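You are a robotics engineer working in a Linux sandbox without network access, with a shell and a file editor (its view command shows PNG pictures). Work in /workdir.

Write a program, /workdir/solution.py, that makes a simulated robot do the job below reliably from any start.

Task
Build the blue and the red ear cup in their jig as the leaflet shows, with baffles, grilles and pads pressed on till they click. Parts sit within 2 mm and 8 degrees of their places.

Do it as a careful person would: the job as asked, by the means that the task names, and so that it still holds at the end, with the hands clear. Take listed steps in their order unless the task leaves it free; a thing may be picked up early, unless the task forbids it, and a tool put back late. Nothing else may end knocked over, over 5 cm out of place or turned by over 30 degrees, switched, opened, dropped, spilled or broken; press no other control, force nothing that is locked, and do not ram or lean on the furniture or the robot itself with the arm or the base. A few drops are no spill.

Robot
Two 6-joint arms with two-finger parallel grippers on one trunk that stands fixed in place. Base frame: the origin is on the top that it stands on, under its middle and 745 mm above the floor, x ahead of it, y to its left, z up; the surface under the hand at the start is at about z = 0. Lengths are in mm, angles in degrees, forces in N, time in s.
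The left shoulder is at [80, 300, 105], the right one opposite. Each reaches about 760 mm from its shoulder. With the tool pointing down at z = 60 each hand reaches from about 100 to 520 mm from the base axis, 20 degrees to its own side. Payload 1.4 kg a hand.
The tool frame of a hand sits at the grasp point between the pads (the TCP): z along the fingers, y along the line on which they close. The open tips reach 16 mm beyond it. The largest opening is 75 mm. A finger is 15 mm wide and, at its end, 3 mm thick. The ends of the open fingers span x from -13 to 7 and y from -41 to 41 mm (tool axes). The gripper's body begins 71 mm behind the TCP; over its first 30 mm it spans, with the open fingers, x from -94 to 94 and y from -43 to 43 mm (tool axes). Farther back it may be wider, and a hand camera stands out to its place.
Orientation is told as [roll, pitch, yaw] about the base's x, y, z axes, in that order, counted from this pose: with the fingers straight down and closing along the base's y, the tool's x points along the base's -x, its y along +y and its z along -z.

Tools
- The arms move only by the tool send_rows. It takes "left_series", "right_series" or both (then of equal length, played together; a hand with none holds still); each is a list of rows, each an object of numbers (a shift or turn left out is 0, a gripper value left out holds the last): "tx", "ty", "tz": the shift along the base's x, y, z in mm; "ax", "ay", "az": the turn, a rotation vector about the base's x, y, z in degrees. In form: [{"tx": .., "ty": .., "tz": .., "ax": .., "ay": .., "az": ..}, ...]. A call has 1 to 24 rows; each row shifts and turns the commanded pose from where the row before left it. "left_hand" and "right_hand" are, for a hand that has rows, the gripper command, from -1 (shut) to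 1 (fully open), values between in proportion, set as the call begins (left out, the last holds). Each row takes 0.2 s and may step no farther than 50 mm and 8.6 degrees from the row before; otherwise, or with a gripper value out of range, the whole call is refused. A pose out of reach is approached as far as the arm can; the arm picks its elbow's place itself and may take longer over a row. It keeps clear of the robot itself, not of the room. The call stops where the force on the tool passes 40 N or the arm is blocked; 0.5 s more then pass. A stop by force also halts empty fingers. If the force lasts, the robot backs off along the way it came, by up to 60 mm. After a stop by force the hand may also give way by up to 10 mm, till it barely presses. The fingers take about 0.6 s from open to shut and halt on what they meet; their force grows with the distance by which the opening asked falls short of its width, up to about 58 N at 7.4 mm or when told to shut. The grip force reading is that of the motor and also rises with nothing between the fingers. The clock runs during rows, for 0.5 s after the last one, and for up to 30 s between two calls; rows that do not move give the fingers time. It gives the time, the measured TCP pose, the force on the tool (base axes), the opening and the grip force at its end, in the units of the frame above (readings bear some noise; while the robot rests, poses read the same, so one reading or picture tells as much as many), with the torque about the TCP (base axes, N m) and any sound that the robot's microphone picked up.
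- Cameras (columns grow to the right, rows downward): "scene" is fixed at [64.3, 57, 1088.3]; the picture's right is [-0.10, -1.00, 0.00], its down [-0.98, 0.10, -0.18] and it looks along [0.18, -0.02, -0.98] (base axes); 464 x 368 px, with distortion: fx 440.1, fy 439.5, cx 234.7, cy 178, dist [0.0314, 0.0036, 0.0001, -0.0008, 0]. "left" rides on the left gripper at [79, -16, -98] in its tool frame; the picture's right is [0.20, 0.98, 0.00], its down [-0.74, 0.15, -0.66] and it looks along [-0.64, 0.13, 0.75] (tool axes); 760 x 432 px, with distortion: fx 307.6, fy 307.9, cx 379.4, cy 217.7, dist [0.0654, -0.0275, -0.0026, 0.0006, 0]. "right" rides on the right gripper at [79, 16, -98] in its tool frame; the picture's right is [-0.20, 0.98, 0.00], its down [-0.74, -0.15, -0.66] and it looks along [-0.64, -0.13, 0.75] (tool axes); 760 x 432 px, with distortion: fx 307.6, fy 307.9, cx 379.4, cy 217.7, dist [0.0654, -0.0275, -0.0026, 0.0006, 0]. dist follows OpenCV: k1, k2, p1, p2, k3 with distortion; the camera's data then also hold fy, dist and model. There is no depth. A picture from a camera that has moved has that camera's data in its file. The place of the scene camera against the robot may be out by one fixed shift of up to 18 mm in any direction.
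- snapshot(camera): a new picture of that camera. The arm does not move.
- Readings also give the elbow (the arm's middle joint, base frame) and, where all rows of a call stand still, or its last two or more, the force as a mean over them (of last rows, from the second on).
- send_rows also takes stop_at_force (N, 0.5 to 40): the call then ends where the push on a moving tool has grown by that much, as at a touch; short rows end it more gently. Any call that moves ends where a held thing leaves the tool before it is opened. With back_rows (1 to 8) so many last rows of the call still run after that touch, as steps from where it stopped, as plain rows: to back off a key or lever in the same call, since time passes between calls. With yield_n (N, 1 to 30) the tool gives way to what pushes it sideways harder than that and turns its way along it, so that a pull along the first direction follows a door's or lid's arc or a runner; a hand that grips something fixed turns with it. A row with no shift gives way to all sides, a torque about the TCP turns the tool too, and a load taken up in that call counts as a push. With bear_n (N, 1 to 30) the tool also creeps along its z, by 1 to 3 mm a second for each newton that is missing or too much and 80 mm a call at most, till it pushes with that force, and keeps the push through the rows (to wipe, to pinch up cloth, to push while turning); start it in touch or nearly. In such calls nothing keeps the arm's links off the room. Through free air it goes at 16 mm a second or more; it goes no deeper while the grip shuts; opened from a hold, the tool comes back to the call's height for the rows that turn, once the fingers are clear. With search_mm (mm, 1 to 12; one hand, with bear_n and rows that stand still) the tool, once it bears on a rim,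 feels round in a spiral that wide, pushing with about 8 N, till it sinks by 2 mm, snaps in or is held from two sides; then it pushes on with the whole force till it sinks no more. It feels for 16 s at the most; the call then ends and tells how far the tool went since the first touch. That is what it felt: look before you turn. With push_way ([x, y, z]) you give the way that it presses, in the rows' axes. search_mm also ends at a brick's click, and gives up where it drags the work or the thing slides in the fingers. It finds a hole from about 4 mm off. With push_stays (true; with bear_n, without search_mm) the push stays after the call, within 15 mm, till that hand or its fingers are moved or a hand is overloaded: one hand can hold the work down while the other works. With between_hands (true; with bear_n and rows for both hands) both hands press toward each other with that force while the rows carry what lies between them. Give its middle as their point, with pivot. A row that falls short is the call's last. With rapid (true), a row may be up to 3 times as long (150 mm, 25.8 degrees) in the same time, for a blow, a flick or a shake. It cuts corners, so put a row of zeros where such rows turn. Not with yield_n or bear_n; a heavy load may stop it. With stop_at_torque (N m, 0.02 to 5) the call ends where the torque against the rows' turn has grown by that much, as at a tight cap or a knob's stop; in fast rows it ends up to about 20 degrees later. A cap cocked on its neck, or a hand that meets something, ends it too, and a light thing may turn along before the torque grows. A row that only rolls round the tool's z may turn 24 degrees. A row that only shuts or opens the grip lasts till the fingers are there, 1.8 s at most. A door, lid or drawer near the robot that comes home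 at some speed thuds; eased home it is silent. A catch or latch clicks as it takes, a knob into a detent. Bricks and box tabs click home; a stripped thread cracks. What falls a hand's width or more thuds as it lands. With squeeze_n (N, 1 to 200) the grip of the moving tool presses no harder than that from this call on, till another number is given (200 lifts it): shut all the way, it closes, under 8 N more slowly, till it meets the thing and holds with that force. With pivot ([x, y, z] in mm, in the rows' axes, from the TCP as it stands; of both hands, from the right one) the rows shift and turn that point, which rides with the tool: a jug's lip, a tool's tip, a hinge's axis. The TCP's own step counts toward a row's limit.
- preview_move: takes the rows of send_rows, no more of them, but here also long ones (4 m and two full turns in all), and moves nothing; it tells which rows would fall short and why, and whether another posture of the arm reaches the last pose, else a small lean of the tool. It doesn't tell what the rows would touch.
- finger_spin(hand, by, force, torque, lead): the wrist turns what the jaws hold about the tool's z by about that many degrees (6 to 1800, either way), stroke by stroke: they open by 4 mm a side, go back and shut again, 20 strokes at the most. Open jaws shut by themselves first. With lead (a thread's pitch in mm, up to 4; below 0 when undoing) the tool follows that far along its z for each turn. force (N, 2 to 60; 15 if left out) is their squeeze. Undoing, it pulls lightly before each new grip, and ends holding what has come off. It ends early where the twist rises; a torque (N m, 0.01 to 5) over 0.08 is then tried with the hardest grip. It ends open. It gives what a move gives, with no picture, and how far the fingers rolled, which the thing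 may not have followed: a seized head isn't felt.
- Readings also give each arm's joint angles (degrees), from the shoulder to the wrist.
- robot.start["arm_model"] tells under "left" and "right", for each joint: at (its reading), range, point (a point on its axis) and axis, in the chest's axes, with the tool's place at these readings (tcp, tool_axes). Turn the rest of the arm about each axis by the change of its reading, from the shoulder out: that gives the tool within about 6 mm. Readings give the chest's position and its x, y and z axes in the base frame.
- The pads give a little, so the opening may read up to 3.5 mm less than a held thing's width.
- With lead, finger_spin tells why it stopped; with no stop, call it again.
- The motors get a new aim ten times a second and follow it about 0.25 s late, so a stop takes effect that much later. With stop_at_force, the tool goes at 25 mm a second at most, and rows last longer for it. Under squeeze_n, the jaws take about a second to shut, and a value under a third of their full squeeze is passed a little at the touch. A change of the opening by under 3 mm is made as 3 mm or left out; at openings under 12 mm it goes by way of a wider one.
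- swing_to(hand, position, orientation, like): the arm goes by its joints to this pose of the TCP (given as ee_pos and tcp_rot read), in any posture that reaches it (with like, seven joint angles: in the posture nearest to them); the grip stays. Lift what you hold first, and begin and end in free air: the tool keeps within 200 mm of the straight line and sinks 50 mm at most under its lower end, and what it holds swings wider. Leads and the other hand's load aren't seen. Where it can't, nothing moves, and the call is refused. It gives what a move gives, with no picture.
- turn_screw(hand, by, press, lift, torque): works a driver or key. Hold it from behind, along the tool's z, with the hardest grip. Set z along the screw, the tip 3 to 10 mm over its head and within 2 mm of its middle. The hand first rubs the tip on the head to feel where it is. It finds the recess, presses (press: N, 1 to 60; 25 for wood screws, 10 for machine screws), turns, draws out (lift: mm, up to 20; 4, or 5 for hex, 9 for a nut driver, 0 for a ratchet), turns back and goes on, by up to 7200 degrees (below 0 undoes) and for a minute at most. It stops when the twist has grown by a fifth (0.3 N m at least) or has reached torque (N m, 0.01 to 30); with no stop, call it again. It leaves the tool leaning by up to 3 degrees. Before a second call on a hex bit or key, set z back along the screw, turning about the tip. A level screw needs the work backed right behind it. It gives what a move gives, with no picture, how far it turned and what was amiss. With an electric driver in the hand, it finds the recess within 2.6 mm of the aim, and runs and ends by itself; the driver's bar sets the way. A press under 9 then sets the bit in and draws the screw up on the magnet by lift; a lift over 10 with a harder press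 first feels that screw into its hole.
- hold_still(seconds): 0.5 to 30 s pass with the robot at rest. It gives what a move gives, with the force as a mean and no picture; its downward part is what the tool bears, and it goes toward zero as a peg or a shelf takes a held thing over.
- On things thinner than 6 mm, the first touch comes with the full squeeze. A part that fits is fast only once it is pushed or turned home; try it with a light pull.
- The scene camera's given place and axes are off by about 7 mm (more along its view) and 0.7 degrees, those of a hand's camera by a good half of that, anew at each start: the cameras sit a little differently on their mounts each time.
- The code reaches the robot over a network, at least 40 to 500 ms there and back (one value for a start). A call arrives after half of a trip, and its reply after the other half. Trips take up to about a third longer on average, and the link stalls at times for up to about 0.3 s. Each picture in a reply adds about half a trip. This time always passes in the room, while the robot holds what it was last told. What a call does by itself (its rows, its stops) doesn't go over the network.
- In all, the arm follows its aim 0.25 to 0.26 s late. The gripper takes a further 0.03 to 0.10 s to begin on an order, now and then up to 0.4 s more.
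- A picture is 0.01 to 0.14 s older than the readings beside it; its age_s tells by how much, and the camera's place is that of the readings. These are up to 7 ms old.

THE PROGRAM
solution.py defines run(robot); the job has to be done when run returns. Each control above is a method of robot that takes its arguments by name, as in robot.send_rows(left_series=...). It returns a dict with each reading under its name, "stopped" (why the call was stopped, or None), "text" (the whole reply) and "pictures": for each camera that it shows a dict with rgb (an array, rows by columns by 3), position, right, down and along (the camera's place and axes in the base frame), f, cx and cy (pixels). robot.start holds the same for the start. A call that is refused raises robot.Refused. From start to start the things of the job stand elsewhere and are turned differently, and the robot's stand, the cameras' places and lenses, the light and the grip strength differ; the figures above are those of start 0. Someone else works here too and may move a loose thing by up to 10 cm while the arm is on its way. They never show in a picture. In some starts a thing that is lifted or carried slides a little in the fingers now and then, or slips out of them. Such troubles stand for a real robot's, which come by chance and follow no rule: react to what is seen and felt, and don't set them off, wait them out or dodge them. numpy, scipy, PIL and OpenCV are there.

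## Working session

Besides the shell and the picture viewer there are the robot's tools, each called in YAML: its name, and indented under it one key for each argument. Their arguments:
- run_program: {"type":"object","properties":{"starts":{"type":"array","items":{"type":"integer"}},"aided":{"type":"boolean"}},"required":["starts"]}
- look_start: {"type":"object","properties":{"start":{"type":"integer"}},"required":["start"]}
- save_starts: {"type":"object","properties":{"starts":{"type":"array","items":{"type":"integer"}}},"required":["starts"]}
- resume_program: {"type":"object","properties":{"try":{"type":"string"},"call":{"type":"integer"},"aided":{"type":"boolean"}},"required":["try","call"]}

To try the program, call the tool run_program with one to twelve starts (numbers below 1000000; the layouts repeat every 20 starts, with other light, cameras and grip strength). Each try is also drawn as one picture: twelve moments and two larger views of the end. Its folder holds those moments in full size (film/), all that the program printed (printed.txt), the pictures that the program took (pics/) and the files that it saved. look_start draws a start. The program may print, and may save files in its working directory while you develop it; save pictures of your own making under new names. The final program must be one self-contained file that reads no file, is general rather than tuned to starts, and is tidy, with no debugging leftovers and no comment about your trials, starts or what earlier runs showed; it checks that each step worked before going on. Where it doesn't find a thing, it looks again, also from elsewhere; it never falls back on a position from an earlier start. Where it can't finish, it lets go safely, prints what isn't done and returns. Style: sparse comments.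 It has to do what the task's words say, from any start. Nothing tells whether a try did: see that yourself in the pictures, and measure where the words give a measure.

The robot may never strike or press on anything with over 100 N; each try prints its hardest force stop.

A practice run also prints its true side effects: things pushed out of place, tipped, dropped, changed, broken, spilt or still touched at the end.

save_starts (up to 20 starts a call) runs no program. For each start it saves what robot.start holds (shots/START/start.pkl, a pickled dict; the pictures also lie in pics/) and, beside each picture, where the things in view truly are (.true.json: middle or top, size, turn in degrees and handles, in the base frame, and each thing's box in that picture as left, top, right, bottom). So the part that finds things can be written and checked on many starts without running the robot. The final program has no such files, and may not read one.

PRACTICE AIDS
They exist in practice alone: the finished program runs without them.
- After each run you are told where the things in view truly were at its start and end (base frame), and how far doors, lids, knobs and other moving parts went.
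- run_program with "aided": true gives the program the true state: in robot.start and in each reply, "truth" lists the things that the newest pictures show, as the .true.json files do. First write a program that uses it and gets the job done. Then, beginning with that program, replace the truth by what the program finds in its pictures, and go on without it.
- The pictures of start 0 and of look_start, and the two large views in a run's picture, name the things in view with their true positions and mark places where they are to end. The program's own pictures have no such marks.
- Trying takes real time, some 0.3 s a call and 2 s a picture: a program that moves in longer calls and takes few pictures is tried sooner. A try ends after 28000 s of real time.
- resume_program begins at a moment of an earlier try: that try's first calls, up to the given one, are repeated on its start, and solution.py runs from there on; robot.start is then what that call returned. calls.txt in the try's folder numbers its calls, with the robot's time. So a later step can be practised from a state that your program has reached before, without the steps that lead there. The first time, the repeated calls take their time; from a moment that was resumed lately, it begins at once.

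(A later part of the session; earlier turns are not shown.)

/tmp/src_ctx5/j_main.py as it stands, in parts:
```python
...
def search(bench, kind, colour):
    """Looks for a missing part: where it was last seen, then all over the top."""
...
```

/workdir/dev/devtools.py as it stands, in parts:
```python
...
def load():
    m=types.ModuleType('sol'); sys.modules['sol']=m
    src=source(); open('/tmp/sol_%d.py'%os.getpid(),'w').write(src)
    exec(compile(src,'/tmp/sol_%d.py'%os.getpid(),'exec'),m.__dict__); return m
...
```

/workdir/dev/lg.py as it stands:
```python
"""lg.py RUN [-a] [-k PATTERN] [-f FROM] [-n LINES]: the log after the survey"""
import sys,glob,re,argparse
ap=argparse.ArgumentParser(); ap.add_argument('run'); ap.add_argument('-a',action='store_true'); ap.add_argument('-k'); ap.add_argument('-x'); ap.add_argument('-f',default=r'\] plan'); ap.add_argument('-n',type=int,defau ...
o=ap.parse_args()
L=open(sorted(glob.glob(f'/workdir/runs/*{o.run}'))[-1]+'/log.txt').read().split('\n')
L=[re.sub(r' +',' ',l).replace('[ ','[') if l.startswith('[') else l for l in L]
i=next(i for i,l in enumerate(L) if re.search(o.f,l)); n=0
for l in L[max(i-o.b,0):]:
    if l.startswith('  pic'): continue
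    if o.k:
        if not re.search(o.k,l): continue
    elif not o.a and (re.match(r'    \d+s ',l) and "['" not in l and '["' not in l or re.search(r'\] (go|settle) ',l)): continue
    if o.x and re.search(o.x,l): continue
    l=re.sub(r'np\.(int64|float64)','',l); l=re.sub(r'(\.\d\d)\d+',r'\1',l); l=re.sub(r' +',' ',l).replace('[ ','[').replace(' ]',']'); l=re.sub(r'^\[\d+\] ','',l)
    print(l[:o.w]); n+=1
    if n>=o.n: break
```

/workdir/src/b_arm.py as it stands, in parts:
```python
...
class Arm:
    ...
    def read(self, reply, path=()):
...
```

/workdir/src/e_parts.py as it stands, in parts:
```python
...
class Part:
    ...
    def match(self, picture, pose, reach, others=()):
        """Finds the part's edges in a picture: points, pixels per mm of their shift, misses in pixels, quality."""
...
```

run_program:
  starts: [41,42,43,44]
  aided: true

```text
start 41: the program ran to its end; ended at 2055 s after 1817 calls; force stops 0; side effects: none; picture: runs/025_start41/film.png
truly, at the start (base frame, mm): cup shell middle [114.0, 128.0, 12.0], turned -61.0 degrees; lamp lens middle [507.0, 291.0, 5.0], turned -159.0 degrees; round lamp board middle [325.0, 165.0, 13.0], turned -112.0 degrees; speaker driver middle [201.0, 23.0, 6.0], turned 61.0 degrees; cup shell middle [286.0, -313.0, 18.0], turned 144.0 degrees; lamp lens middle [390.0, 46.0, 5.0], turned -127.0 degrees; round lamp board middle [395.0, -130.0, 7.0], turned -64.0 degrees; speaker driver middle [500.0, -406.0, 6.0], turned 22.0 degrees; baffle ring middle [399.0, 260.0, 18.0], turned -90.0 degrees; speaker grille middle [317.0, 265.0, 16.0], turned -90.0 degrees; ear pad middle [496.0, 220.0, 8.0], turned 117.0 degrees; baffle ring middle [399.0, -430.0, 18.0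], turned -90.0 degrees; speaker grille middle [317.0, -435.0, 16.0], turned -90.0 degrees; ear pad middle [266.0, -219.0, 12.0], turned -58.0 degrees; leaflet middle [600.0, -89.0, 133.0], turned -93.0 degrees; small pad carton middle [657.0, 395.0, 50.0], turned -92.0 degrees
truly, at the end (base frame, mm): cup shell middle [296.0, -32.0, 20.0], turned -44.0 degrees; cup shell middle [296.0, -138.0, 20.0], turned 180.0 degrees; baffle ring middle [296.0, -32.0, 33.0], turned -149.0 degrees; speaker grille middle [296.0, -32.0, 41.0], turned -132.0 degrees; ear pad middle [296.0, -32.0, 46.0], turned 62.0 degrees; baffle ring middle [296.0, -138.0, 33.0], turned -23.0 degrees; speaker grille middle [296.0, -138.0, 41.0], turned -28.0 degrees; ear pad middle [296.0, -138.0, 46.0], turned -92.0 degrees; small pad carton middle [657.0, 395.0, 50.0], turned -92.0 degrees; leaflet middle [600.0, -89.0, 133.0], turned -93.0 degrees
Trying again: a grille does not sit well in the red cup
Both cups are built.

start 42: the program ran to its end; ended at 1882 s after 1618 calls; force stops 0; side effects: none; picture: runs/025_start42/film.png
truly, at the start (base frame, mm): cup shell middle [400.0, 428.0, 12.0], turned 16.0 degrees; lamp lens middle [465.0, -130.0, 5.0], turned 83.0 degrees; round lamp board middle [229.0, 399.0, 7.0], turned -12.0 degrees; speaker driver middle [437.0, 37.0, 6.0], turned -153.0 degrees; cup shell middle [171.0, -287.0, 12.0], turned -80.0 degrees; lamp lens middle [475.0, -212.0, 5.0], turned -151.0 degrees; round lamp board middle [468.0, -451.0, 7.0], turned -99.0 degrees; speaker driver middle [322.0, -133.0, 14.0], turned -149.0 degrees; baffle ring middle [399.0, 310.0, 18.0], turned -90.0 degrees; speaker grille middle [397.0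, 181.0, 10.0], turned -92.0 degrees; ear pad middle [211.0, -23.0, 8.0], turned 59.0 degrees; baffle ring middle [399.0, -380.0, 18.0], turned -90.0 degrees; speaker grille middle [317.0, -385.0, 16.0], turned -90.0 degrees; ear pad middle [291.0, -229.0, 14.0], turned 126.0 degrees; small pad carton middle [657.0, 445.0, 50.0], turned -92.0 degrees; leaflet middle [611.0, -54.0, 133.0], turned -92.0 degrees
truly, at the end (base frame, mm): cup shell middle [296.0, 16.0, 20.0], turned -50.0 degrees; cup shell middle [296.0, -87.0, 20.0], turned -109.0 degrees; speaker driver middle [296.0, -87.0, 36.0], turned 172.0 degrees; baffle ring middle [296.0, 16.0, 33.0], turned -134.0 degrees; speaker grille middle [296.0, 16.0, 41.0], turned -129.0 degrees; ear pad middle [296.0, 16.0, 46.0], turned 67.0 degrees; baffle ring middle [296.0, -87.0, 33.0], turned -42.0 degrees; speaker grille middle [296.0, -87.0, 41.0], turned -51.0 degrees; ear pad middle [296.0, -87.0, 46.0], turned 166.0 degrees; small pad carton middle [657.0, 445.0, 50.0], turned -92.0 degrees; small driver carton middle [657.0, -505.0, 50.0], turned -95.0 degrees
Trying again: a grille does not go into the red cup
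Both cups are built.

start 43: the program crashed; ended at 1814 s after 4424 calls; force stops 0; side effects: none; picture: runs/025_start43/film.png
truly, at the start (base frame, mm): cup shell middle [127.0, 149.0, 12.0], turned 44.0 degrees; lamp lens middle [392.0, 460.0, 5.0], turned 14.0 degrees; round lamp board middle [163.0, -17.0, 7.0], turned -100.0 degrees; speaker driver middle [415.0, 26.0, 6.0], turned 36.0 degrees; cup shell middle [440.0, -70.0, 12.0], turned -174.0 degrees; lamp lens middle [96.0, -122.0, 5.0], turned -168.0 degrees; round lamp board middle [448.0, -135.0, 7.0], turned -159.0 degrees; speaker driver middle [357.0, -67.0, 6.0], turned -108.0 degrees; baffle ring middle [399.0, 360.0, 18.0], turned -90.0 degrees; speaker grille middle [317.0, 365.0, 16.0], turned -90.0 degrees; ear pad middle [372.0, 249.0, 14.0], turned -155.0 degrees; baffle ring middle [400.0, -331.0, 18.0], turned -95.0 degrees; speaker grille middle [315.0, -267.0, 12.0], turned -84.0 degrees; ear pad middle [600.0, -214.0, 8.0], turned -29.0 degrees; leaflet middle [622.0, 74.0, 133.0], turned -94.0 degrees; small driver carton middle [657.0, -455.0, 50.0], turned -95.0 degrees
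truly, at the end (base frame, mm): cup shell middle [297.0, 67.0, 20.0], turned 59.0 degrees; speaker driver middle [296.0, 67.0, 36.0], turned 35.0 degrees; cup shell middle [297.0, -38.0, 20.0], turned 172.0 degrees; speaker driver middle [296.0, -38.0, 36.0], turned -61.0 degrees; baffle ring middle [297.0, 67.0, 33.0], turned -146.0 degrees; speaker grille middle [317.0, 365.0, 16.0], turned -90.0 degrees; ear pad middle [372.0, 249.0, 14.0], turned -155.0 degrees; baffle ring middle [297.0, -38.0, 33.0], turned -48.0 degrees; speaker grille middle [315.0, -267.0, 12.0], turned -84.0 degrees; ear pad middle [600.0, -214.0, 8.0], turned -29.0 degrees; small driver carton middle [657.0, -455.0, 50.0], turned -95.0 degrees; small pad carton middle [657.0, 495.0, 50.0], turned -92.0 degrees; leaflet middle [622.0, 74.0, 133.0], turned -94.0 degrees
Trying again: there is no clear way to a shell
Trying again: a driver is not where it was
Trying again: no driver was found for the red cup
Trying again: no driver was found for the red cup
Trying again: no driver was found for the red cup
Traceback (most recent call last):
  File "/tmp/sol_5699.py", line 2025, in build
    advance(bench, kind, colour)
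    ~~~~~~~^^^^^^^^^^^^^^^^^^^^^
  File "/tmp/sol_5699.py", line 1971, in advance
    search(bench, kind, colour)
    ~~~~~~^^^^^^^^^^^^^^^^^^^^^
  File "/tmp/sol_5699.py", line 1923, in search
    raise Trouble("no %s was found for the %s cup" % (kind, colour))
sol.Trouble: no driver was found for the red cup

During handling of the above exception, another exception occurred:

Traceback (most recent call last):
  File "solution.py", line 5, in run
    try: m.run(robot)
         ~~~~~^^^^^^^
  File "/tmp/sol_5699.py", line 2042, in run
    build(bench, *steps[0])
    ~~~~~^^^^^^^^^^^^^^^^^^
  File "/tmp/sol_5699.py", line 2028, in build
    trace("TROUBLE", trouble)  # DEV
    ~~~~~^^^^^^^^^^^^^^^^^^^^
  File "/workdir/dev/devtools.py", line 37, in __call__
    if s.troubles>=s.most or time.time()-s.t0>s.cap: raise SystemError('dev guard')
                                                     ^^^^^^^^^^^^^^^^^^^^^^^^^^^^^^
SystemError: dev guard

During handling of the above exception, another exception occurred:

Traceback (most recent call last):
  File "solution.py", line 6, in run
    except Exception: rec('EXC',traceback.format_exc()); print('EXC')
                      ~~~^^^^^^^^^^^^^^^^^^^^^^^^^^^^^^
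  File "/workdir/dev/devtools.py", line 37, in __call__
    if s.troubles>=s.most or time.time()-s.t0>s.cap: raise SystemError('dev guard')
                                                     ^^^^^^^^^^^^^^^^^^^^^^^^^^^^^^
SystemError: dev guard

start 44: the program crashed; ended at 1237 s after 990 calls; force stops 0; side effects: ec grille blue is still touched; picture: runs/025_start44/film.png
truly, at the start (base frame, mm): cup shell middle [419.0, 285.0, 18.0], turned -146.0 degrees; lamp lens middle [195.0, 476.0, 5.0], turned -136.0 degrees; round lamp board middle [359.0, 100.0, 7.0], turned 154.0 degrees; speaker driver middle [426.0, 79.0, 6.0], turned 145.0 degrees; cup shell middle [505.0, -350.0, 12.0], turned 104.0 degrees; lamp lens middle [273.0, -152.0, 11.0], turned 136.0 degrees; round lamp board middle [399.0, 3.0, 7.0], turned -69.0 degrees; speaker driver middle [360.0, -133.0, 12.0], turned 147.0 degrees; baffle ring middle [399.0, 411.0, 18.0], turned -87.0 degrees; speaker grille middle [317.0, 415.0, 16.0], turned -90.0 degrees; ear pad middle [424.0, 169.0, 8.0], turned -165.0 degrees; baffle ring middle [399.0, -280.0, 18.0], turned -90.0 degrees; speaker grille middle [347.0, -212.0, 10.0], turned -85.0 degrees; ear pad middle [174.0, -283.0, 8.0], turned -88.0 degrees; small driver carton middle [657.0, -405.0, 50.0], turned -95.0 degrees; leaflet middle [613.0, -43.0, 133.0], turned -86.0 degrees
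truly, at the end (base frame, mm): cup shell middle [297.0, 116.0, 20.0], turned -178.0 degrees; speaker driver middle [297.0, 116.0, 36.0], turned 175.0 degrees; cup shell middle [296.0, 12.0, 20.0], turned -113.0 degrees; speaker driver middle [295.0, 12.0, 36.0], turned 171.0 degrees; baffle ring middle [297.0, 116.0, 33.0], turned -135.0 degrees; speaker grille middle [297.0, 115.0, 66.0], turned -142.0 degrees; ear pad middle [424.0, 169.0, 8.0], turned -165.0 degrees; baffle ring middle [296.0, 12.0, 33.0], turned -37.0 degrees; speaker grille middle [347.0, -212.0, 10.0], turned -85.0 degrees; ear pad middle [174.0, -283.0, 8.0], turned -88.0 degrees; leaflet middle [613.0, -43.0, 133.0], turned -86.0 degrees; small driver carton middle [657.0, -405.0, 50.0], turned -95.0 degrees
Trying again: a board does not sit well in the blue cup
Trying again: a grille does not go into the blue cup
Trying again: there is no free place for a grille
Trying again: there is no free place for a grille
Trying again: there is no free place for a grille
Traceback (most recent call last):
  File "/tmp/sol_5707.py", line 2025, in build
    advance(bench, kind, colour)
    ~~~~~~~^^^^^^^^^^^^^^^^^^^^^
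  File "/tmp/sol_5707.py", line 1969, in advance
    free_hand(bench, arm)
    ~~~~~~~~~^^^^^^^^^^^^
  File "/tmp/sol_5707.py", line 1961, in free_hand
    raise Trouble("there is no free place for a " + part.kind)
sol.Trouble: there is no free place for a grille

During handling of the above exception, another exception occurred:

Traceback (most recent call last):
  File "solution.py", line 5, in run
    try: m.run(robot)
         ~~~~~^^^^^^^
  File "/tmp/sol_5707.py", line 2042, in run
    build(bench, *steps[0])
    ~~~~~^^^^^^^^^^^^^^^^^^
  File "/tmp/sol_5707.py", line 2028, in build
    trace("TROUBLE", trouble)  # DEV
    ~~~~~^^^^^^^^^^^^^^^^^^^^
  File "/workdir/dev/devtools.py", line 37, in __call__
    if s.troubles>=s.most or time.time()-s.t0>s.cap: raise SystemError('dev guard')
                                                     ^^^^^^^^^^^^^^^^^^^^^^^^^^^^^^
SystemError: dev guard

During handling of the above exception, another exception occurred:

Traceback (most recent call last):
  File "solution.py", line 6, in run
    except Exception: rec('EXC',traceback.format_exc()); print('EXC')
                      ~~~^^^^^^^^^^^^^^^^^^^^^^^^^^^^^^
  File "/workdir/dev/devtools.py", line 37, in __call__
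    if s.troubles>=s.most or time.time()-s.t0>s.cap: raise SystemError('dev guard')
                                                     ^^^^^^^^^^^^^^^^^^^^^^^^^^^^^^
SystemError: dev guard
```

```bash
cd /workdir; python - <<'E'
p='dev/devtools.py'; s=open(p).read()
s=s.replace("if s.troubles>=s.most or time.time()-s.t0>s.cap: raise SystemError('dev guard')","if s.troubles>=s.most or time.time()-s.t0>s.cap: s.most=s.cap=1e9; raise SystemError('dev guard')")
open(p,'w').write(s)
E
cat > dev/ins.py <<'E'
"""ins.py RUN..: one line for each insertion"""
import sys,glob,re
num=lambda s:[float(x) for x in re.findall(r'-?\d+\.?\d*(?:e-?\d+)?',s)]
for r in sys.argv[1:]:
  for run in sorted(glob.glob(f'/workdir/runs/*{r}*')):
    print(run.split('/')[-1]); line=''; t=0; t0=0
    for l in open(run+'/log.txt'):
        k=re.match(r'\s+(\d+)s ',l)
        if k:
            t=int(k[1])
            if 'heard' in l: line+=' <'+re.search(r"heard: (\w+)",l)[1]+('' if 'snap' not in l else ' %.0f'%num(l.split(' F ')[1])[2])+'>'
            continue
        w=l.split()
        if len(w)<2 or not l.startswith('['): continue
        if w[1]=='plan':
            if line: print(f'{line} {t-t0}s')
            line=' '+' '.join(w[2:4])+(' '+re.search(r"'(l|r)",l)[1] if "('" in l else ''); t0=t
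        if w[1]=='felt': line+=f' f{float(w[2]):.1f}'
        if w[1]=='slid': line+=' S'
        if w[1]=='sunk': v=num(l.split(w[2],1)[1]); line+=f' h{v[3]:.1f}'+(f't{v[4]:.0f}' if v[4]>4 else '')
        if w[1]=='rests': v=num(l.split(w[2],1)[1]); line+=f' r({v[4]:.1f},{v[5]:.1f},t{v[3]:.0f})'
        if w[1] in('TROUBLE','EXC'): line+=' !'+' '.join(w[2:])[:40]
    print(f'{line} {t-t0}s end {t}')
E
python dev/ins.py 025_
```

```text
025_start41
 shell blue l S h3.2 h3.1 h3.5 h0.7 r(-0.1,-0.4,t0) 269s
 shell red r h0.3 r(0.3,-1.9,t0) 68s
 lens blue l S f1.2 h4.9 h5.1 h1.2 r(0.1,-0.4,t0) 118s
 lens red r S f-1.1 h0.3 r(0.1,-0.1,t0) 79s
 board blue l S f2.9 S h3.3 f1.7 h3.9 h2.1 r(-0.0,2.7,t2) r(-0.2,0.8,t0) 120s
 board red r f0.4 h0.2 r(0.7,0.5,t0) 56s
 baffle blue l S h4.7 h3.1 h2.9 h2.4 r(-0.7,0.3,t0) <snap 23> r(-0.6,-1.1,t0) 144s
 baffle red r h2.4 r(-0.0,-0.6,t2) <snap 24> r(0.2,-1.7,t0) 73s
 driver blue l f2.5 h4.2 h3.8 h3.7 h3.7 f1.4 h3.3 r(-0.1,1.3,t0) 284s
 driver red r S f-0.1 h2.6 r(0.4,0.6,t0) 70s
 grille blue l S f2.9 h2.6 h3.1 h3.1 S h1.8 r(-0.3,1.0,t0) <snap 22> r(-0.1,0.6,t0) 209s
 grille red r f3.2 S h-3.3t6 r(2.4,1.7,t1) r(0.0,0.9,t0) !a grille does not sit well in the red cu 100s
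 grille red r f1.1 h0.6 r(-0.1,1.2,t0) <snap 24> r(0.1,0.3,t0) 91s
 pad blue l S h3.7 r(-0.2,0.5,t0) <snap 29> r(-0.1,-0.4,t0) 81s
 pad red r h1.6 r(0.3,1.0,t0) <snap 23> r(0.5,-0.3,t0) 89s end 2054
025_start42
 shell blue l h0.9 r(-0.0,-0.7,t0) 70s
 aside driver r 75s
 shell red r h0.3 r(0.1,-1.9,t0) 103s
 lens blue r S f0.1 h2.4 h0.3 r(-0.1,-0.0,t0) 83s
 lens red r f-0.4 S h0.7 r(0.1,0.0,t6) 51s
 board blue l S f-1.7 S h1.0 r(-0.4,-0.3,t0) 88s
 board red r f0.5 h0.2 r(0.5,0.2,t0) 71s
 baffle blue l h1.7 r(-0.0,0.6,t0) <snap 29> r(0.2,-1.3,t0) 82s
 baffle red r h1.7 r(0.3,0.6,t0) <snap 29> r(0.3,-1.0,t0) 86s
 driver blue l S f-0.4 h0.9 r(0.4,0.9,t0) 67s
 driver red r f-0.7 h3.4 r(0.3,0.6,t0) 57s
 grille blue l f0.7 h1.3 r(0.2,1.5,t0) <snap 21> r(-0.1,0.6,t0) 115s
 grille red r f-2.8 h4.6 h4.8 h4.7 h7.3 f2.8 h6.1 h6.1 h2.7 h2.8 h2.9 f1.6 h4.1 h4.3 h3.9 h4.2 h4.6 !a grille does not go into the red cup 413s
 grille red r f0.1 h1.6 r(-0.0,1.2,t0) <snap 21> r(0.1,-0.0,t0) 86s
 pad blue r h1.4 r(0.2,0.7,t0) <snap 17> r(0.3,-0.0,t0) 141s
 pad red r h1.1 r(-0.0,0.6,t0) <snap 24> r(0.0,-0.2,t0) 92s end 1882
025_start43
 shell blue r !there is no clear way to a shell 0s
 shell blue l h0.6 r(-0.4,-1.6,t0) 167s
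 shell red r h-0.1 r(0.3,-0.9,t0) 66s
 lens blue l f1.0 h0.4 r(-0.2,-0.2,t0) 56s
 lens red l f3.6 h1.9 f2.3 h-0.5 r(0.1,0.1,t0) 156s
 board blue l f1.1 h-0.0 r(-0.3,-0.1,t0) 63s
 board red r 0s
 aside board r 446s
 board red r f3.6 S h4.6 f1.6 h-0.0 r(0.3,-0.5,t0) 111s
 baffle blue l h2.5 r(-0.2,0.7,t0) <snap 22> r(-0.7,0.3,t0) 64s
 baffle red r h0.8 r(-0.1,-0.2,t1) <snap 29> r(0.1,-1.6,t0) 89s
 driver blue l f-0.2 h2.9 r(0.4,0.3,t0) 58s
 driver red r f-1.1 h2.8 !a driver is not where it was !no driver was found for the red cup !no driver was found for the red cup !no driver was found for the red cup !Traceback (most recent call last): 371s end 1814
025_start44
 shell blue l h0.7 r(-0.3,-1.9,t0) 60s
 shell red r h-0.7 r(0.7,-2.1,t0) 59s
 lens blue l S S f0.8 S h-1.9 r(0.1,-0.1,t0) 95s
 lens red r f-0.6 h0.8 r(-0.1,-0.4,t0) 77s
 board blue l f0.5 h0.1 r(-0.7,0.5,t3) !a board does not sit well in the blue cu 75s
 board blue l S f-0.8 S h2.1 r(0.0,0.3,t0) 57s
 board red r S f1.2 h0.1 r(0.5,0.0,t0) 60s
 baffle blue l h1.4 r(0.2,0.0,t0) <snap 27> r(-0.0,-1.6,t0) 77s
 baffle red r h0.7 r(-0.6,0.4,t0) <snap 24> r(-0.6,-1.4,t0) 71s
 driver blue l f-0.8 h2.9 r(0.3,0.5,t0) 58s
 driver red r f-1.2 h2.8 r(-0.3,-0.1,t0) 73s
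 grille blue l S f-2.2 h4.6 h4.8 h4.8 h4.9 f-0.1 h7.6 h7.8 h7.2 h5.0 h4.9 f-0.2 h4.9 h5.0 S h4.3t6 f-0.9 h7.4 h4.9 !a grille does not go into the blue cup !there is no free place for a grille !there is no free place for a grille !there is no free place for a grille !Traceback (most recent call last): 282s end 1237
```

```bash
cd /workdir; python dev/lg.py 025_start41 -f 'plan driver' -k 'dipped|aim|sunk|felt|settle' -n 48 -w 110; python dev/leads.py 025_start41 025_start44; cat dev/leads.py
```

```text
settle left 1 [-0.33 -0.01 -0.33 -0.32 -0.04 0.51]
settle left 3 [0.37 0.54 -0.22 0.02 0.06 -0.02]
settle left 5 [-0.58 0.38 -0.33 0.18 0.11 -0.34]
dipped 0.82 [-2.5 4.9 -0.5]
dipped 0.03 [-0.6 1.1 0.3]
felt 2.51 0.1 [-2.8 -2.4 9.5] [0.44 -0.45 -0.78]
settle left 4 [-0.08 -0.05 -0.78 -0.96 0.29 0.65]
aim [0. 0. -0.] [-0.42 -0.22 0.] 9.99 1.0
settle left 2 [0.26 -0.04 -1.1 -0.93 0.27 0.44]
aim [0. 0. -0.] [-0.65 -0.09 0.] 10.23 0.9
settle left 9 [-0.07 -0.21 1.18 -0.95 0.25 0.27]
aim [0. 0. -0.] [-0.27 -0.19 0.] 7.97 1.0
dipped 3.39 [-2.8 3.6 0.]
dipped 0.14 [-2. 3.7 0.6]
sunk driver 0 [-0.88 0.11 4.18] 1.3
settle left 6 [0.1 -0.34 -0.3 -1.52 -0.06 1.28]
aim [0. 0. -0.] [-0.37 -0.07 0.] 9.16 1.5
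dipped 5.24 [-3.7 7.7 -0.4]
dipped 0.06 [-1.6 2.5 2.5]
sunk driver 1 [-0.49 0.31 3.77] 2.1
settle left 9 [-0.08 -0.29 -0.11 -2.15 -0.51 0.37]
aim [-0.4 0.4 0.] [-0.82 -0.12 0.] 9.14 2.2
settle left 9 [0.16 0.11 -0.41 -2.06 -0.5 1.2]
aim [-0.4 0.4 0.] [-0.26 -0.21 0.] 9.61 2.1
dipped 4.08 [-1.1 2.4 0.5]
dipped 1.45 [-1.6 3.7 2.6]
dipped 0.21 [-1.6 3.3 2.1]
sunk driver 2 [-1.01 0.55 3.66] 2.9
settle left 9 [-0.54 0.47 0.99 -2.08 -0.5 0.3]
aim [0.4 -0.4 -0.] [0.4 -0.75 0.] 8.21 2.1
settle left 9 [0.49 -0.54 -0.05 -2.33 -0.59 0.8]
aim [0.4 -0.4 -0.] [-1.14 0.3 0.] 8.97 2.4
settle left 9 [-0.07 0.29 -0.33 -2.14 -0.44 1.63]
aim [0.4 -0.4 -0.] [-0.31 -0.27 0.] 9.34 2.2
dipped 5.49 [-3.3 5.6 0.6]
dipped 0.07 [-0.5 0.1 2.5]
sunk driver 3 [-0.32 -0.11 3.66] 2.9
settle left 4 [0.41 -0.24 1.16 -0.14 -0.21 -0.56]
dipped 0.24 [-1.9 3.1 0.9]
felt 1.36 0.3 [-3.6 -2.8 8.4] [0.44 -0.44 -0.78]
settle left 5 [0.18 -0.13 0.84 -0.42 0.92 -1.39]
aim [0. 0. -0.] [-0.59 -0.31 0.] 8.36 1.0
settle left 4 [-0.06 -0.16 0.66 -0.47 0.99 -1.01]
aim [0. 0. -0.] [-0.18 -0.13 0.] 8.59 1.1
dipped 4.81 [-2.7 5. 0.5]
dipped 0.15 [-0.3 1.1 0.8]
sunk driver 4 [-1.01 0.15 3.27] 1.1
settle right 2 [0.03 -0.11 -0.26 -0.3 0.04 0.76]
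"""leads.py RUN..: aim - angle of each joint over time"""
import sys,glob,pickle; sys.path.insert(0,'/workdir/dev')
import devtools as D, numpy as np, cv2
m=D.load(); rows=[]
for r in sys.argv[1:]:
    d=pickle.load(open(sorted(glob.glob(f'/workdir/runs/*{r}'))[-1]+'/data.pkl','rb'))
    for side in('left','right'):
        S=[s for s in d['sends'] if s[0]==side]; L=np.array([s[1]-s[3] for s in S]); mv=np.array([s[3]-s[2] for s in S]); ims=[]
        for j in range(6):
            im=np.full((200,260,3),255,np.uint8); im[:,0]=0;im[0]=0
            for v in(-2,-1,0,1,2): im[int(100-v*40)]=210
            for v in m.FRICTION[:,j]: im[int(100-v*40)]=(0,200,0)
            for i in range(len(S)): cv2.circle(im,(int(i*259/len(S)),int(100-L[i,j]*40)),1,(255,0,0) if mv[i,j]>.05 else (0,0,255) if mv[i,j]<-.05 else (120,120,120),-1)
            cv2.putText(im,f'{r[-7:]} {side[0]} {j} n{len(S)}',(4,14),0,.45,(0,0,0),1); ims.append(im)
        rows+=ims
D.sheet(rows,6)Traceback (most recent call last):
  File "/workdir/dev/leads.py", line 6, in <module>
    d=pickle.load(open(sorted(glob.glob(f'/workdir/runs/*{r}'))[-1]+'/data.pkl','rb'))
                  ~~~~^^^^^^^^^^^^^^^^^^^^^^^^^^^^^^^^^^^^^^^^^^^^^^^^^^^^^^^^^^^^^^^
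FileNotFoundError: [Errno 2] No such file or directory: '/workdir/runs/025_start44/data.pkl'
```

View /tmp/v.png

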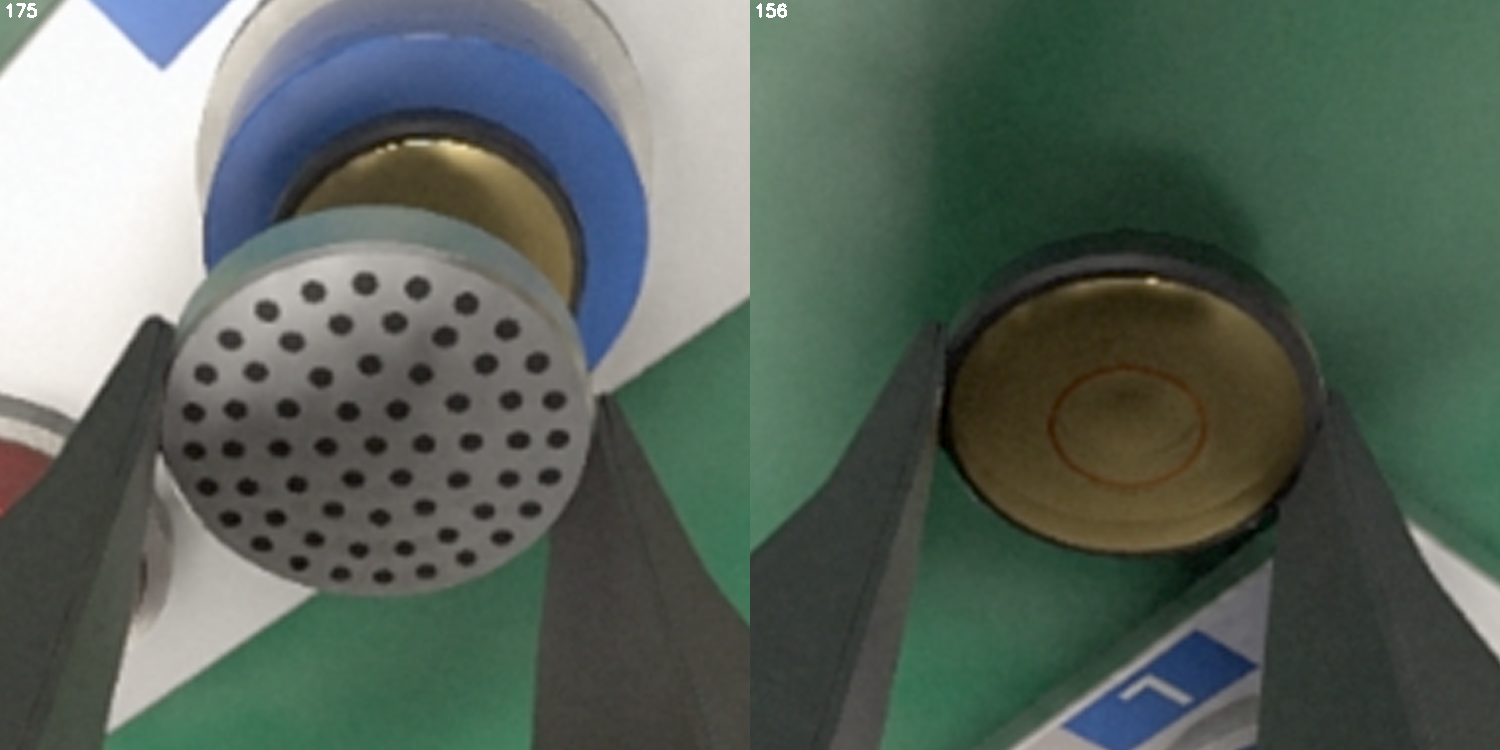

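```bash
cd /workdir; python dev/leads.py 025_start41 025_start42; cat > dev/dips.py <<'E'
import sys,glob,pickle,re; sys.path.insert(0,'/workdir/dev')
import devtools as D, numpy as np
m=D.load()
for r in sys.argv[1:]:
    run=sorted(glob.glob(f'/workdir/runs/*{r}'))[-1]; d=pickle.load(open(run+'/data.pkl','rb')); S=d['sends']; i=-1; out={'left':[],'right':[]}
    for l in open(run+'/log.txt'):
        if re.match(r'\s+\d+s [lr] ',l): i+=1
        if '] dipped' in l:
            s=S[i]; out[s[0]].append(f"{s[1][1]-s[2][1]:.1f}>{s[3][1]-s[2][1]:.2f}({s[1][1]-s[3][1]:.2f})")
        if '] sunk' in l or '] felt' in l: out[S[i][0]].append('|')
    for k,v in out.items(): print(r,k,' '.join(v[:70]))
E
python dev/dips.py 025_start41 025_start42
```

```text
025_start41 left 1.8>0.47(1.29) 1.4>0.05(1.32) | 1.6>0.38(1.23) 1.4>0.02(1.35) | 1.7>0.33(1.33) 1.4>0.03(1.34) | 1.8>0.91(0.87) 1.4>0.03(1.34) | 1.4>0.18(1.20) 1.4>0.08(1.29) | 1.5>0.03(1.49) | 1.5>0.04(1.51) | 1.5>0.55(0.96) 1.4>0.07(1.31) | 1.4>0.05(1.34) | 1.8>0.36(1.42) 1.5>0.15(1.34) 1.4>0.02(1.36) | 1.4>0.07(1.31) | 1.9>0.52(1.40) 1.4>0.04(1.34) | 1.7>0.58(1.16) 1.4>0.06(1.32) | 1.4>0.11(1.26) 1.6>0.28(1.32) | 1.7>0.41(1.29) 1.4>0.06(1.31) | 1.6>0.40(1.24) 1.4>0.06(1.31) | 1.7>0.28(1.37) 1.5>0.34(1.17) 1.4>0.05(1.32) | 1.4>0.03(1.34) 1.4>0.18(1.19) 1.4>0.02(1.35) | 1.9>0.55(1.39) 1.5>0.02(1.44) | 2.1>0.84(1.27) 1.4>-0.01(1.39) | 2.2>0.68(1.50) 1.6>0.14(1.45) 1.4>0.05(1.34) | 2.1>0.80(1.34) 1.4>0.02(1.36) | 1.4>0.12(1.25) | 2.0>0.75(1.29) 1.4>0.03(1.35)
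025_start41 right 2.2>1.18(1.01) 1.7>0.11(1.55) | 1.7>1.07(0.59) 1.7>0.06(1.60) | 2.1>1.36(0.73) 1.7>0.13(1.52) | 1.7>0.90(0.78) 1.7>0.20(1.48) | 2.3>1.42(0.84) 1.7>0.22(1.45) | 2.3>1.10(1.19) 1.7>0.08(1.58) | 1.7>0.08(1.58) 1.7>0.81(0.85) 1.7>0.11(1.55) | 2.9>1.66(1.24) 1.7>0.11(1.55) | 1.7>0.16(1.50) | 2.3>1.10(1.20) 1.7>0.28(1.39) 1.7>0.26(1.40) 1.7>-0.00(1.67) | 1.7>0.51(1.14) 1.7>0.00(1.65) 1.7>0.58(1.08) 1.7>0.07(1.59) | 2.3>1.31(0.95) 1.7>0.18(1.48) | 1.7>0.09(1.57) 3.0>2.02(1.01) 1.7>-0.01(1.67) | 1.7>0.07(1.59)
025_start42 left 1.9>0.90(0.98) 1.4>0.18(1.27) 1.4>0.01(1.44) | 1.5>0.48(0.98) 1.5>0.30(1.16) 1.5>0.03(1.42) | 2.1>1.06(1.09) 1.4>0.25(1.19) 1.4>0.01(1.44) | 1.9>0.86(1.01) 1.4>0.04(1.41) | 1.4>0.11(1.34) 1.4>0.62(0.82) 1.4>0.04(1.40) | 2.4>1.21(1.19) 1.4>0.28(1.16) 1.4>0.03(1.41) | 1.4>0.32(1.12) 1.4>0.04(1.40) | 1.9>1.05(0.90) 1.4>0.01(1.43) | 1.4>0.12(1.32)
025_start42 right 1.6>0.60(0.99) 1.6>0.06(1.54) 2.2>1.15(1.08) 1.6>0.28(1.28) 1.6>-0.00(1.57) | 1.4>0.55(0.86) 1.4>0.16(1.25) 1.4>0.01(1.41) | 1.6>0.52(1.09) 1.4>0.05(1.36) | 1.6>0.48(1.09) 1.4>0.12(1.29) 1.4>0.22(1.19) 1.4>0.03(1.38) | 1.6>0.80(0.78) 1.6>0.08(1.49) | 1.9>0.82(1.09) 1.6>0.30(1.27) 1.6>0.07(1.50) | 1.6>0.60(0.98) 1.6>0.08(1.50) | 2.2>0.95(1.27) 1.6>0.55(1.02) 1.6>0.02(1.55) | 2.0>0.96(1.05) 1.6>0.04(1.53) | 1.6>0.15(1.41) 1.6>0.69(0.88) 1.6>0.03(1.54) | 2.4>1.07(1.36) 1.6>0.04(1.53) | 1.6>0.67(0.89) 1.6>0.19(1.38) 1.6>0.46(1.11) 1.6>0.05(1.51) | 2.1>0.59(1.53) 1.6>0.00(1.65) | 2.3>0.67(1.58) 1.7>0.01(1.70) | 2.2>0.61(1.57) 1.7>-0.00(1.71) | 2.3>0.30(2.02) 2.2>0.21(2.02) | 1.6>0.15(1.40) | 2.1>0.43(1.68) 2.0>0.13(1.84) | 2.2>0.32(1.86) 2.0>0.13(1.87) | 2.2>1.04(1.18) 1.6>0.02(1.54) |
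```

View /tmp/v.png

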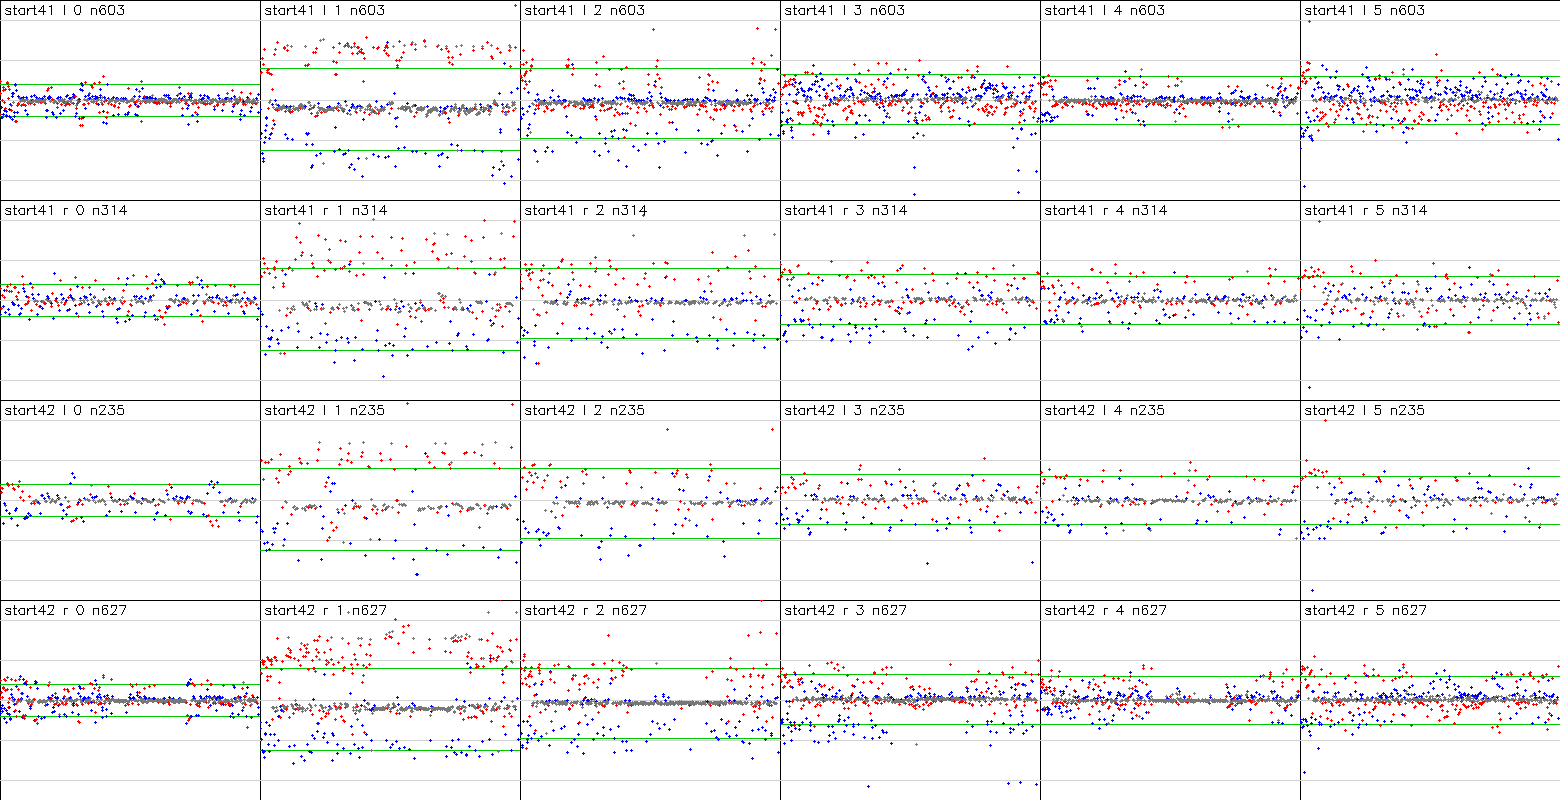

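```bash
cd /workdir; python dev/lg.py 025_start44 -f 'plan grille blue' -k 'sunk|felt|sight grille' -n 200 -w 150 | grep -B1 -E 'sunk|felt' | grep -v '^--' | sed -E 's/sight grille //; s/moved \[[^]]*\]//' | head -24;  python dev/lg.py 025_start42 -f 'plan grille red' -k 'sunk|felt|sight grille' -n 200 -w 150 | grep -B1 -E 'sunk|felt' | grep -v '^--' | sed -E 's/sight grille //; s/moved \[[^]]*\]//' | head -16
```

```text
 pic 152 agr 0.80 at [296.2 115.7 43.] tilt 1.6  TRUE [296.0, 117.0, 43.0] t2 y-142.0
felt -2.2 1.3 [-1. -0.7 2.7] [0.55 -0.27 -0.79]
 pic 155 agr 0.82 at [297.8 116.2 43.4] tilt 2.2  TRUE [298.0, 117.0, 43.0] t2 y-144.0
sunk grille 0 [-0.3 0.33 4.57] 1.4
 pic 157 agr 0.81 at [298.3 116.1 43.7] tilt 2.3  TRUE [298.0, 117.0, 43.0] t2 y-144.0
sunk grille 1 [0.13 0.25 4.78] 1.6
 pic 159 agr 0.81 at [297.5 116.3 43.9] tilt 2.8  TRUE [298.0, 118.0, 43.0] t2 y-144.0
sunk grille 2 [-0.52 0.43 4.84] 1.9
 pic 161 agr 0.79 at [298.4 116. 43.9] tilt 3.4  TRUE [298.0, 117.0, 43.0] t3 y-144.0
sunk grille 3 [0.38 0.15 4.86] 2.2
 pic 162 agr 0.80 at [296.2 115.1 43.4] tilt 2.1  TRUE [296.0, 116.0, 43.0] t2 y-142.0
felt -0.07 0.9 [-2.1 -0.8 4.7] [0.55 -0.27 -0.79]
 pic 165 agr 0.97 at [298.3 115.5 46.3] tilt 2.0  TRUE [298.0, 116.0, 46.0] t2 y-144.0
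sunk grille 4 [0.02 -0.33 7.64] 0.7
 pic 168 agr 0.90 at [299.3 115.8 46.5] tilt 2.1  TRUE [299.0, 116.0, 46.0] t2 y-144.0
sunk grille 5 [1.03 -0.02 7.75] 0.6
 pic 170 agr 0.94 at [298.5 115.2 46.] tilt 2.8  TRUE [298.0, 116.0, 45.0] t3 y-144.0
sunk grille 6 [0.31 -0.68 7.19] 0.9
 pic 172 agr 0.84 at [296.6 116.5 43.8] tilt 3.7  TRUE [296.0, 117.0, 43.0] t4 y-144.0
sunk grille 7 [-1.61 0.64 4.98] 1.5
 pic 174 agr 0.88 at [298.9 116.2 43.6] tilt 3.1  TRUE [298.0, 117.0, 43.0] t3 y-142.0
sunk grille 8 [0.61 0.37 4.93] 0.7
 pic 175 agr 0.84 at [296.7 114.8 43.4] tilt 3.8  TRUE [296.0, 116.0, 43.0] t4 y-142.0
felt -0.21 1.5 [-1.6 -1. 4.7] [0.55 -0.27 -0.79]
 pic 161 agr 0.77 at [299. -88.8 42.7] tilt 1.4  TRUE [297.0, -88.0, 43.0] t2 y-37.0
felt -2.82 1.2 [0.9 -1.8 2.1] [0.51 0.34 -0.79]
 pic 166 agr 0.76 at [300. -86.2 42.] tilt 0.8  TRUE [298.0, -86.0, 42.0] t1 y-38.0
sunk grille 0 [-0.16 -0.5 4.6] 0.5
 pic 168 agr 0.77 at [299.7 -86.3 42.3] tilt 0.8  TRUE [298.0, -86.0, 42.0] t1 y-39.0
sunk grille 1 [-0.45 -0.5 4.85] 0.9
 pic 170 agr 0.78 at [299.8 -86.2 42.] tilt 0.9  TRUE [298.0, -86.0, 42.0] t1 y-39.0
sunk grille 2 [-0.53 -0.48 4.71] 1.5
 pic 172 agr 0.93 at [300.2 -86.1 45.4] tilt 2.4  TRUE [299.0, -86.0, 45.0] t2 y-38.0
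sunk grille 3 [0.47 -0.11 7.29] 1.8
 pic 173 agr 0.97 at [301.1 -88.1 46.] tilt 2.0  TRUE [300.0, -88.0, 45.0] t2 y-37.0
felt 2.84 1.4 [1.4 -2.2 7.8] [0.52 0.33 -0.79]
 pic 175 agr 0.98 at [298.1 -86.8 46.7] tilt 2.5  TRUE [297.0, -86.0, 47.0] t3 y-37.0
sunk grille 4 [-0.06 0.13 6.14] 2.2
 pic 177 agr 0.97 at [297.8 -86.3 46.8] tilt 2.7  TRUE [297.0, -86.0, 47.0] t3 y-38.0
sunk grille 5 [-0.21 0.68 6.08] 2.4
```

```bash
cd /workdir; python dev/lg.py 025_start43 -f 'TROUBLE a driver' -b 22 -n 8 -x 'dipped' -w 150; echo; python dev/lg.py 025_start44 -f 'TROUBLE a board' -b 30 -n 12 -x dipped -w 150; echo; python dev/lg.py 025_start43 -f 'plan board red' -b 3 -n 12 -k 'plan|go |TROUBLE' -w 150; grep -n -B3 -A3 'plan board red' runs/025_start43/log.txt | cut -c1-120 | head -12; grep -c preview runs/025_start43/calls.txt; ls runs/025_start43/pics | tail -3; grep -n -m2 -A2 "plan board red" runs/025_start43/log.txt | cut -c1-20 >/dev/null
```

```text
 sight shell pic 159 agr 0.46 at [296.7 -36.8 22.7] tilt 0.0 moved [0. 0. -0.] TRUE [296.0, -37.0, 20.0] t0 y172.0
 sight driver pic 159 agr 0.32 at [296.6 -36.4 38.9] tilt 1.0 moved [0. 0.2 0.1] TRUE [296.0, -38.0, 39.0] t2 y-61.0
 sight driver pic 159 agr 0.33 at [296.8 -36.1 38.7] tilt 1.2 moved [0.2 0.6 -0.1] TRUE [296.0, -38.0, 39.0] t2 y-61.0
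 sight driver pic 159 agr 0.35 at [297.4 -35.5 37.4] tilt 1.6 moved [0.8 1.1 2.6] TRUE [296.0, -38.0, 39.0] t2 y-61.0
 sight driver pic 159 agr 0.29 at [297.9 -35.4 39.9] tilt 7.7 moved [1.1 0.6 1.] TRUE [296.0, -38.0, 39.0] t2 y-61.0
 sight driver pic 159 agr 0.29 at [296.7 -36. 39.] tilt 10.1 moved [0.2 1.2 0.2] TRUE [296.0, -38.0, 39.0] t2 y-61.0
 sight driver pic 159 agr 0.22 at [298.8 -34.6 40.9] tilt 21.7 moved [1.8 1.5 1.9] TRUE [296.0, -38.0, 39.0] t2 y-61.0
 sight driver pic 159 agr 0.11 at [295.9 -37.5 39.2] tilt 20.5 moved [0.1 -0.4 0.2] TRUE [296.0, -38.0, 39.0] t2 y-61.0

 sight board pic 88 agr 0.55 at [297.9 116.5 28.1] tilt 0.5 moved [0.1 -0.3 0.2] TRUE [299.0, 117.0, 28.0] t3 y90.0
 sight board pic 88 agr 0.46 at [298. 116.7 28.6] tilt 1.5 moved [0.1 -0.1 0.7] TRUE [299.0, 117.0, 28.0] t3 y90.0
held [-0.3 0.1 -0.2 0.1 -0. -0.] [0.68 0.46]
aim [0. 0. -0.] [0.53 0.48 0.] 6.6 0.5
 sight shell pic 89 agr 0.57 at [296.3 116.6 20.7] tilt 0.0 moved [-0.5 0. -0.] TRUE [298.0, 117.0, 20.0] t0 y178.0
 sight board pic 89 agr 0.38 at [296.6 117. 21.4] tilt 1.3 moved [-0. -0.2 0.] TRUE [298.0, 119.0, 22.0] t3 y91.0
 sight board pic 89 agr 0.45 at [297. 116.8 21.5] tilt 2.6 moved [0.3 -0.7 0.1] TRUE [298.0, 119.0, 22.0] t3 y91.0
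 sight board pic 89 agr 0.44 at [296.9 114.8 19.] tilt 3.5 moved [0.1 -2. 1.6] TRUE [298.0, 119.0, 22.0] t3 y91.0
 sight board pic 89 agr 0.36 at [297.1 116.3 21.3] tilt 11.3 moved [0.8 -0.3 0.1] TRUE [298.0, 119.0, 22.0] t3 y91.0
 sight board pic 89 agr 0.30 at [296.3 117.6 21.1] tilt 9.7 moved [-0.3 -0.6 -0.7] TRUE [298.0, 119.0, 22.0] t3 y91.0
 sight board pic 89 agr 0.29 at [297.4 116. 21.4] tilt 24.8 moved [0.9 0.1 0.1] TRUE [298.0, 119.0, 22.0] t3 y91.0
 sight board pic 89 agr 0.36 at [297.5 119.3 20.5] tilt 28.6 moved [1.1 1.2 -1.4] TRUE [298.0, 119.0, 22.0] t3 y91.0

plan board red [448. -134. 9.] 16.6 ('right', 0, 40)
plan aside board [448. -134. 9.] 4.9 ('right', 0, 40, array([186., -17., 0.]))
go left [257. 335. 140.] 8.87 14
go right [450. -141. 70.] 45.31 9
go right [189. -24. 53.] 45.13 15
plan board red [185. -15. 10.] 3.0 ('right', 270, 4)
go right [183. -12. 69.] 27.22 15
go right [296. -37. 79.] 24.79 5
plan baffle blue [399. 360. 19.] 1.6 ('left', (15), 4)
go right [257. -335. 140.] 11.36 11
go left [399. 359. 76.] 23.50 5
go left [297. 67. 74.] 24.59 10
739-  sight board pic 97 agr 0.73 at [297.1  67.3  21.3] tilt 0.1 moved [ 0.3  0.1 -0. ] TRUE [297.0, 69.0, 21.0] t0 y-8
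740-  sight board pic 97 agr 0.72 at [297.   67.7  22.1] tilt 1.3 moved [ 0.   0.6 -1.2] TRUE [297.0, 69.0, 21.0] t0 y-8
741-[618] rests board [ 0.25  0.08 -0.  ] 0.1 -0.28 -0.07
742:[620] plan board red [ 448. -134.    9.] 16.6 ('right', 0, 40)
743-[975] plan aside board [ 448. -134.    9.] 4.9 ('right', 0, 40, array([186., -17.,   0.]))
744-    1091s l n16 tip [257.9 333.3 125.1] F [4.7 1.6 3.1] gap 14.1  
745-[978] go left [257. 335. 140.] 8.87734103191275 14
--
794-    1121s r n8 tip [184.7 -13.1  47.9] F [-0.2  0.2 -3.3] gap 14.1  
795-  pic 102 right
796-  sight board pic 102 agr 0.56 at [184.8 -15.    9.9] tilt 3.2 moved [-0.4  0.5  0.8] TRUE [185.0, -14.0, 7.0] t0 y-
797:[1018] plan board red [185. -15.  10.] 3.0 ('right', 270, 4)
3598
960_left.png
963_left.json
963_left.png
```

```bash
cd /workdir; python dev/lg.py 025_start43 -f 'TROUBLE a driver' -b 6 -n 4 -x 'dipped' -w 150; echo; python dev/lg.py 025_start44 -f 'TROUBLE a board' -b 8 -n 14 -x dipped -w 150; grep -n snapshot runs/025_start43/calls.txt | sed -n '158,161p'; ls runs/025_start43/pics | grep png | sort -n | sed -n '158,166p' | tr '\n' ' '
```

```text
anchor 166 0.81 [0.2 0.06 0.82 -0.11 -0.16 -0.02]
 sight shell pic 160 agr 0.58 at [296.8 -37.4 22.] tilt 0.0 moved [0.1 -0.6 -0.7] TRUE [297.0, -38.0, 20.0] t0 y172.0
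 sight driver pic 160 agr 0.25 at [296.9 -36.7 35.9] tilt 0.0 moved [0.1 0.1 -0.1] TRUE [296.0, -38.0, 36.0] t0 y-61.0
 sight driver pic 160 agr 0.26 at [297. -36.6 36.9] tilt 2.7 moved [0.5 0.4 -1.1] TRUE [296.0, -38.0, 36.0] t0 y-61.0

anchor 117 0.7 [-1.85 -0.75 0.11 -0.08 -0.11 -0.2]
 sight shell pic 90 agr 0.65 at [297.7 117.1 20.4] tilt 0.0 moved [0.9 0.5 -0.3] TRUE [298.0, 117.0, 20.0] t0 y178.0
 sight board pic 90 agr 0.37 at [297. 116.5 21.4] tilt 0.1 moved [0.2 -0.1 0.1] TRUE [298.0, 118.0, 21.0] t0 y91.0
 sight board pic 90 agr 0.49 at [297.1 117.3 22.6] tilt 2.6 moved [-0.1 0.8 -0.7] TRUE [298.0, 118.0, 21.0] t0 y91.0
rests board [-0.05 0.79 1.32] 2.6 -0.65 0.53
TROUBLE a board does not sit well in the blue cup
plan board blue [297. 117. 23.] 4.2 ('left', 180, 9)
 sight board pic 91 agr 0.52 at [297.2 116.9 22.5] tilt 2.8 moved [0. -0.3 -0.1] TRUE [298.0, 118.0, 21.0] t0 y91.0
 sight board pic 92 agr 0.41 at [297.3 116.4 22.3] tilt 2.8 moved [0.1 -0.5 -0.1] TRUE [298.0, 118.0, 21.0] t0 y91.0
miss [-0.5 0.7 0.1 0.2 0.3 -1.2]
gripped board 8 8.1
 sight board pic 93 agr 0.43 at [297.7 116.7 44.8] tilt 3.0 moved [-0.3 -1.1 0.7] TRUE [298.0, 117.0, 44.0] t5 y81.0
 sight board pic 93 agr 0.59 at [297.5 116.5 44.8] tilt 3.1 moved [-0.5 -1.5 0.7] TRUE [298.0, 117.0, 44.0] t5 y81.0
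 sight board pic 93 agr 0.61 at [297.3 115.1 43.] tilt 4.0 moved [-0.6 -2.2 2.8] TRUE [298.0, 117.0, 44.0] t5 y81.0
4160:4160 1507.7 s snapshot
4165:4165 1512.4 s snapshot
4168:4168 1516.0 s snapshot
4171:4171 1519.8 s snapshot
4201_right.png 4213_right.png 4215_right.png 4225_right.png 4230_right.png 4233_right.png 4236_right.png 4239_right.png 4242_right.png 
```

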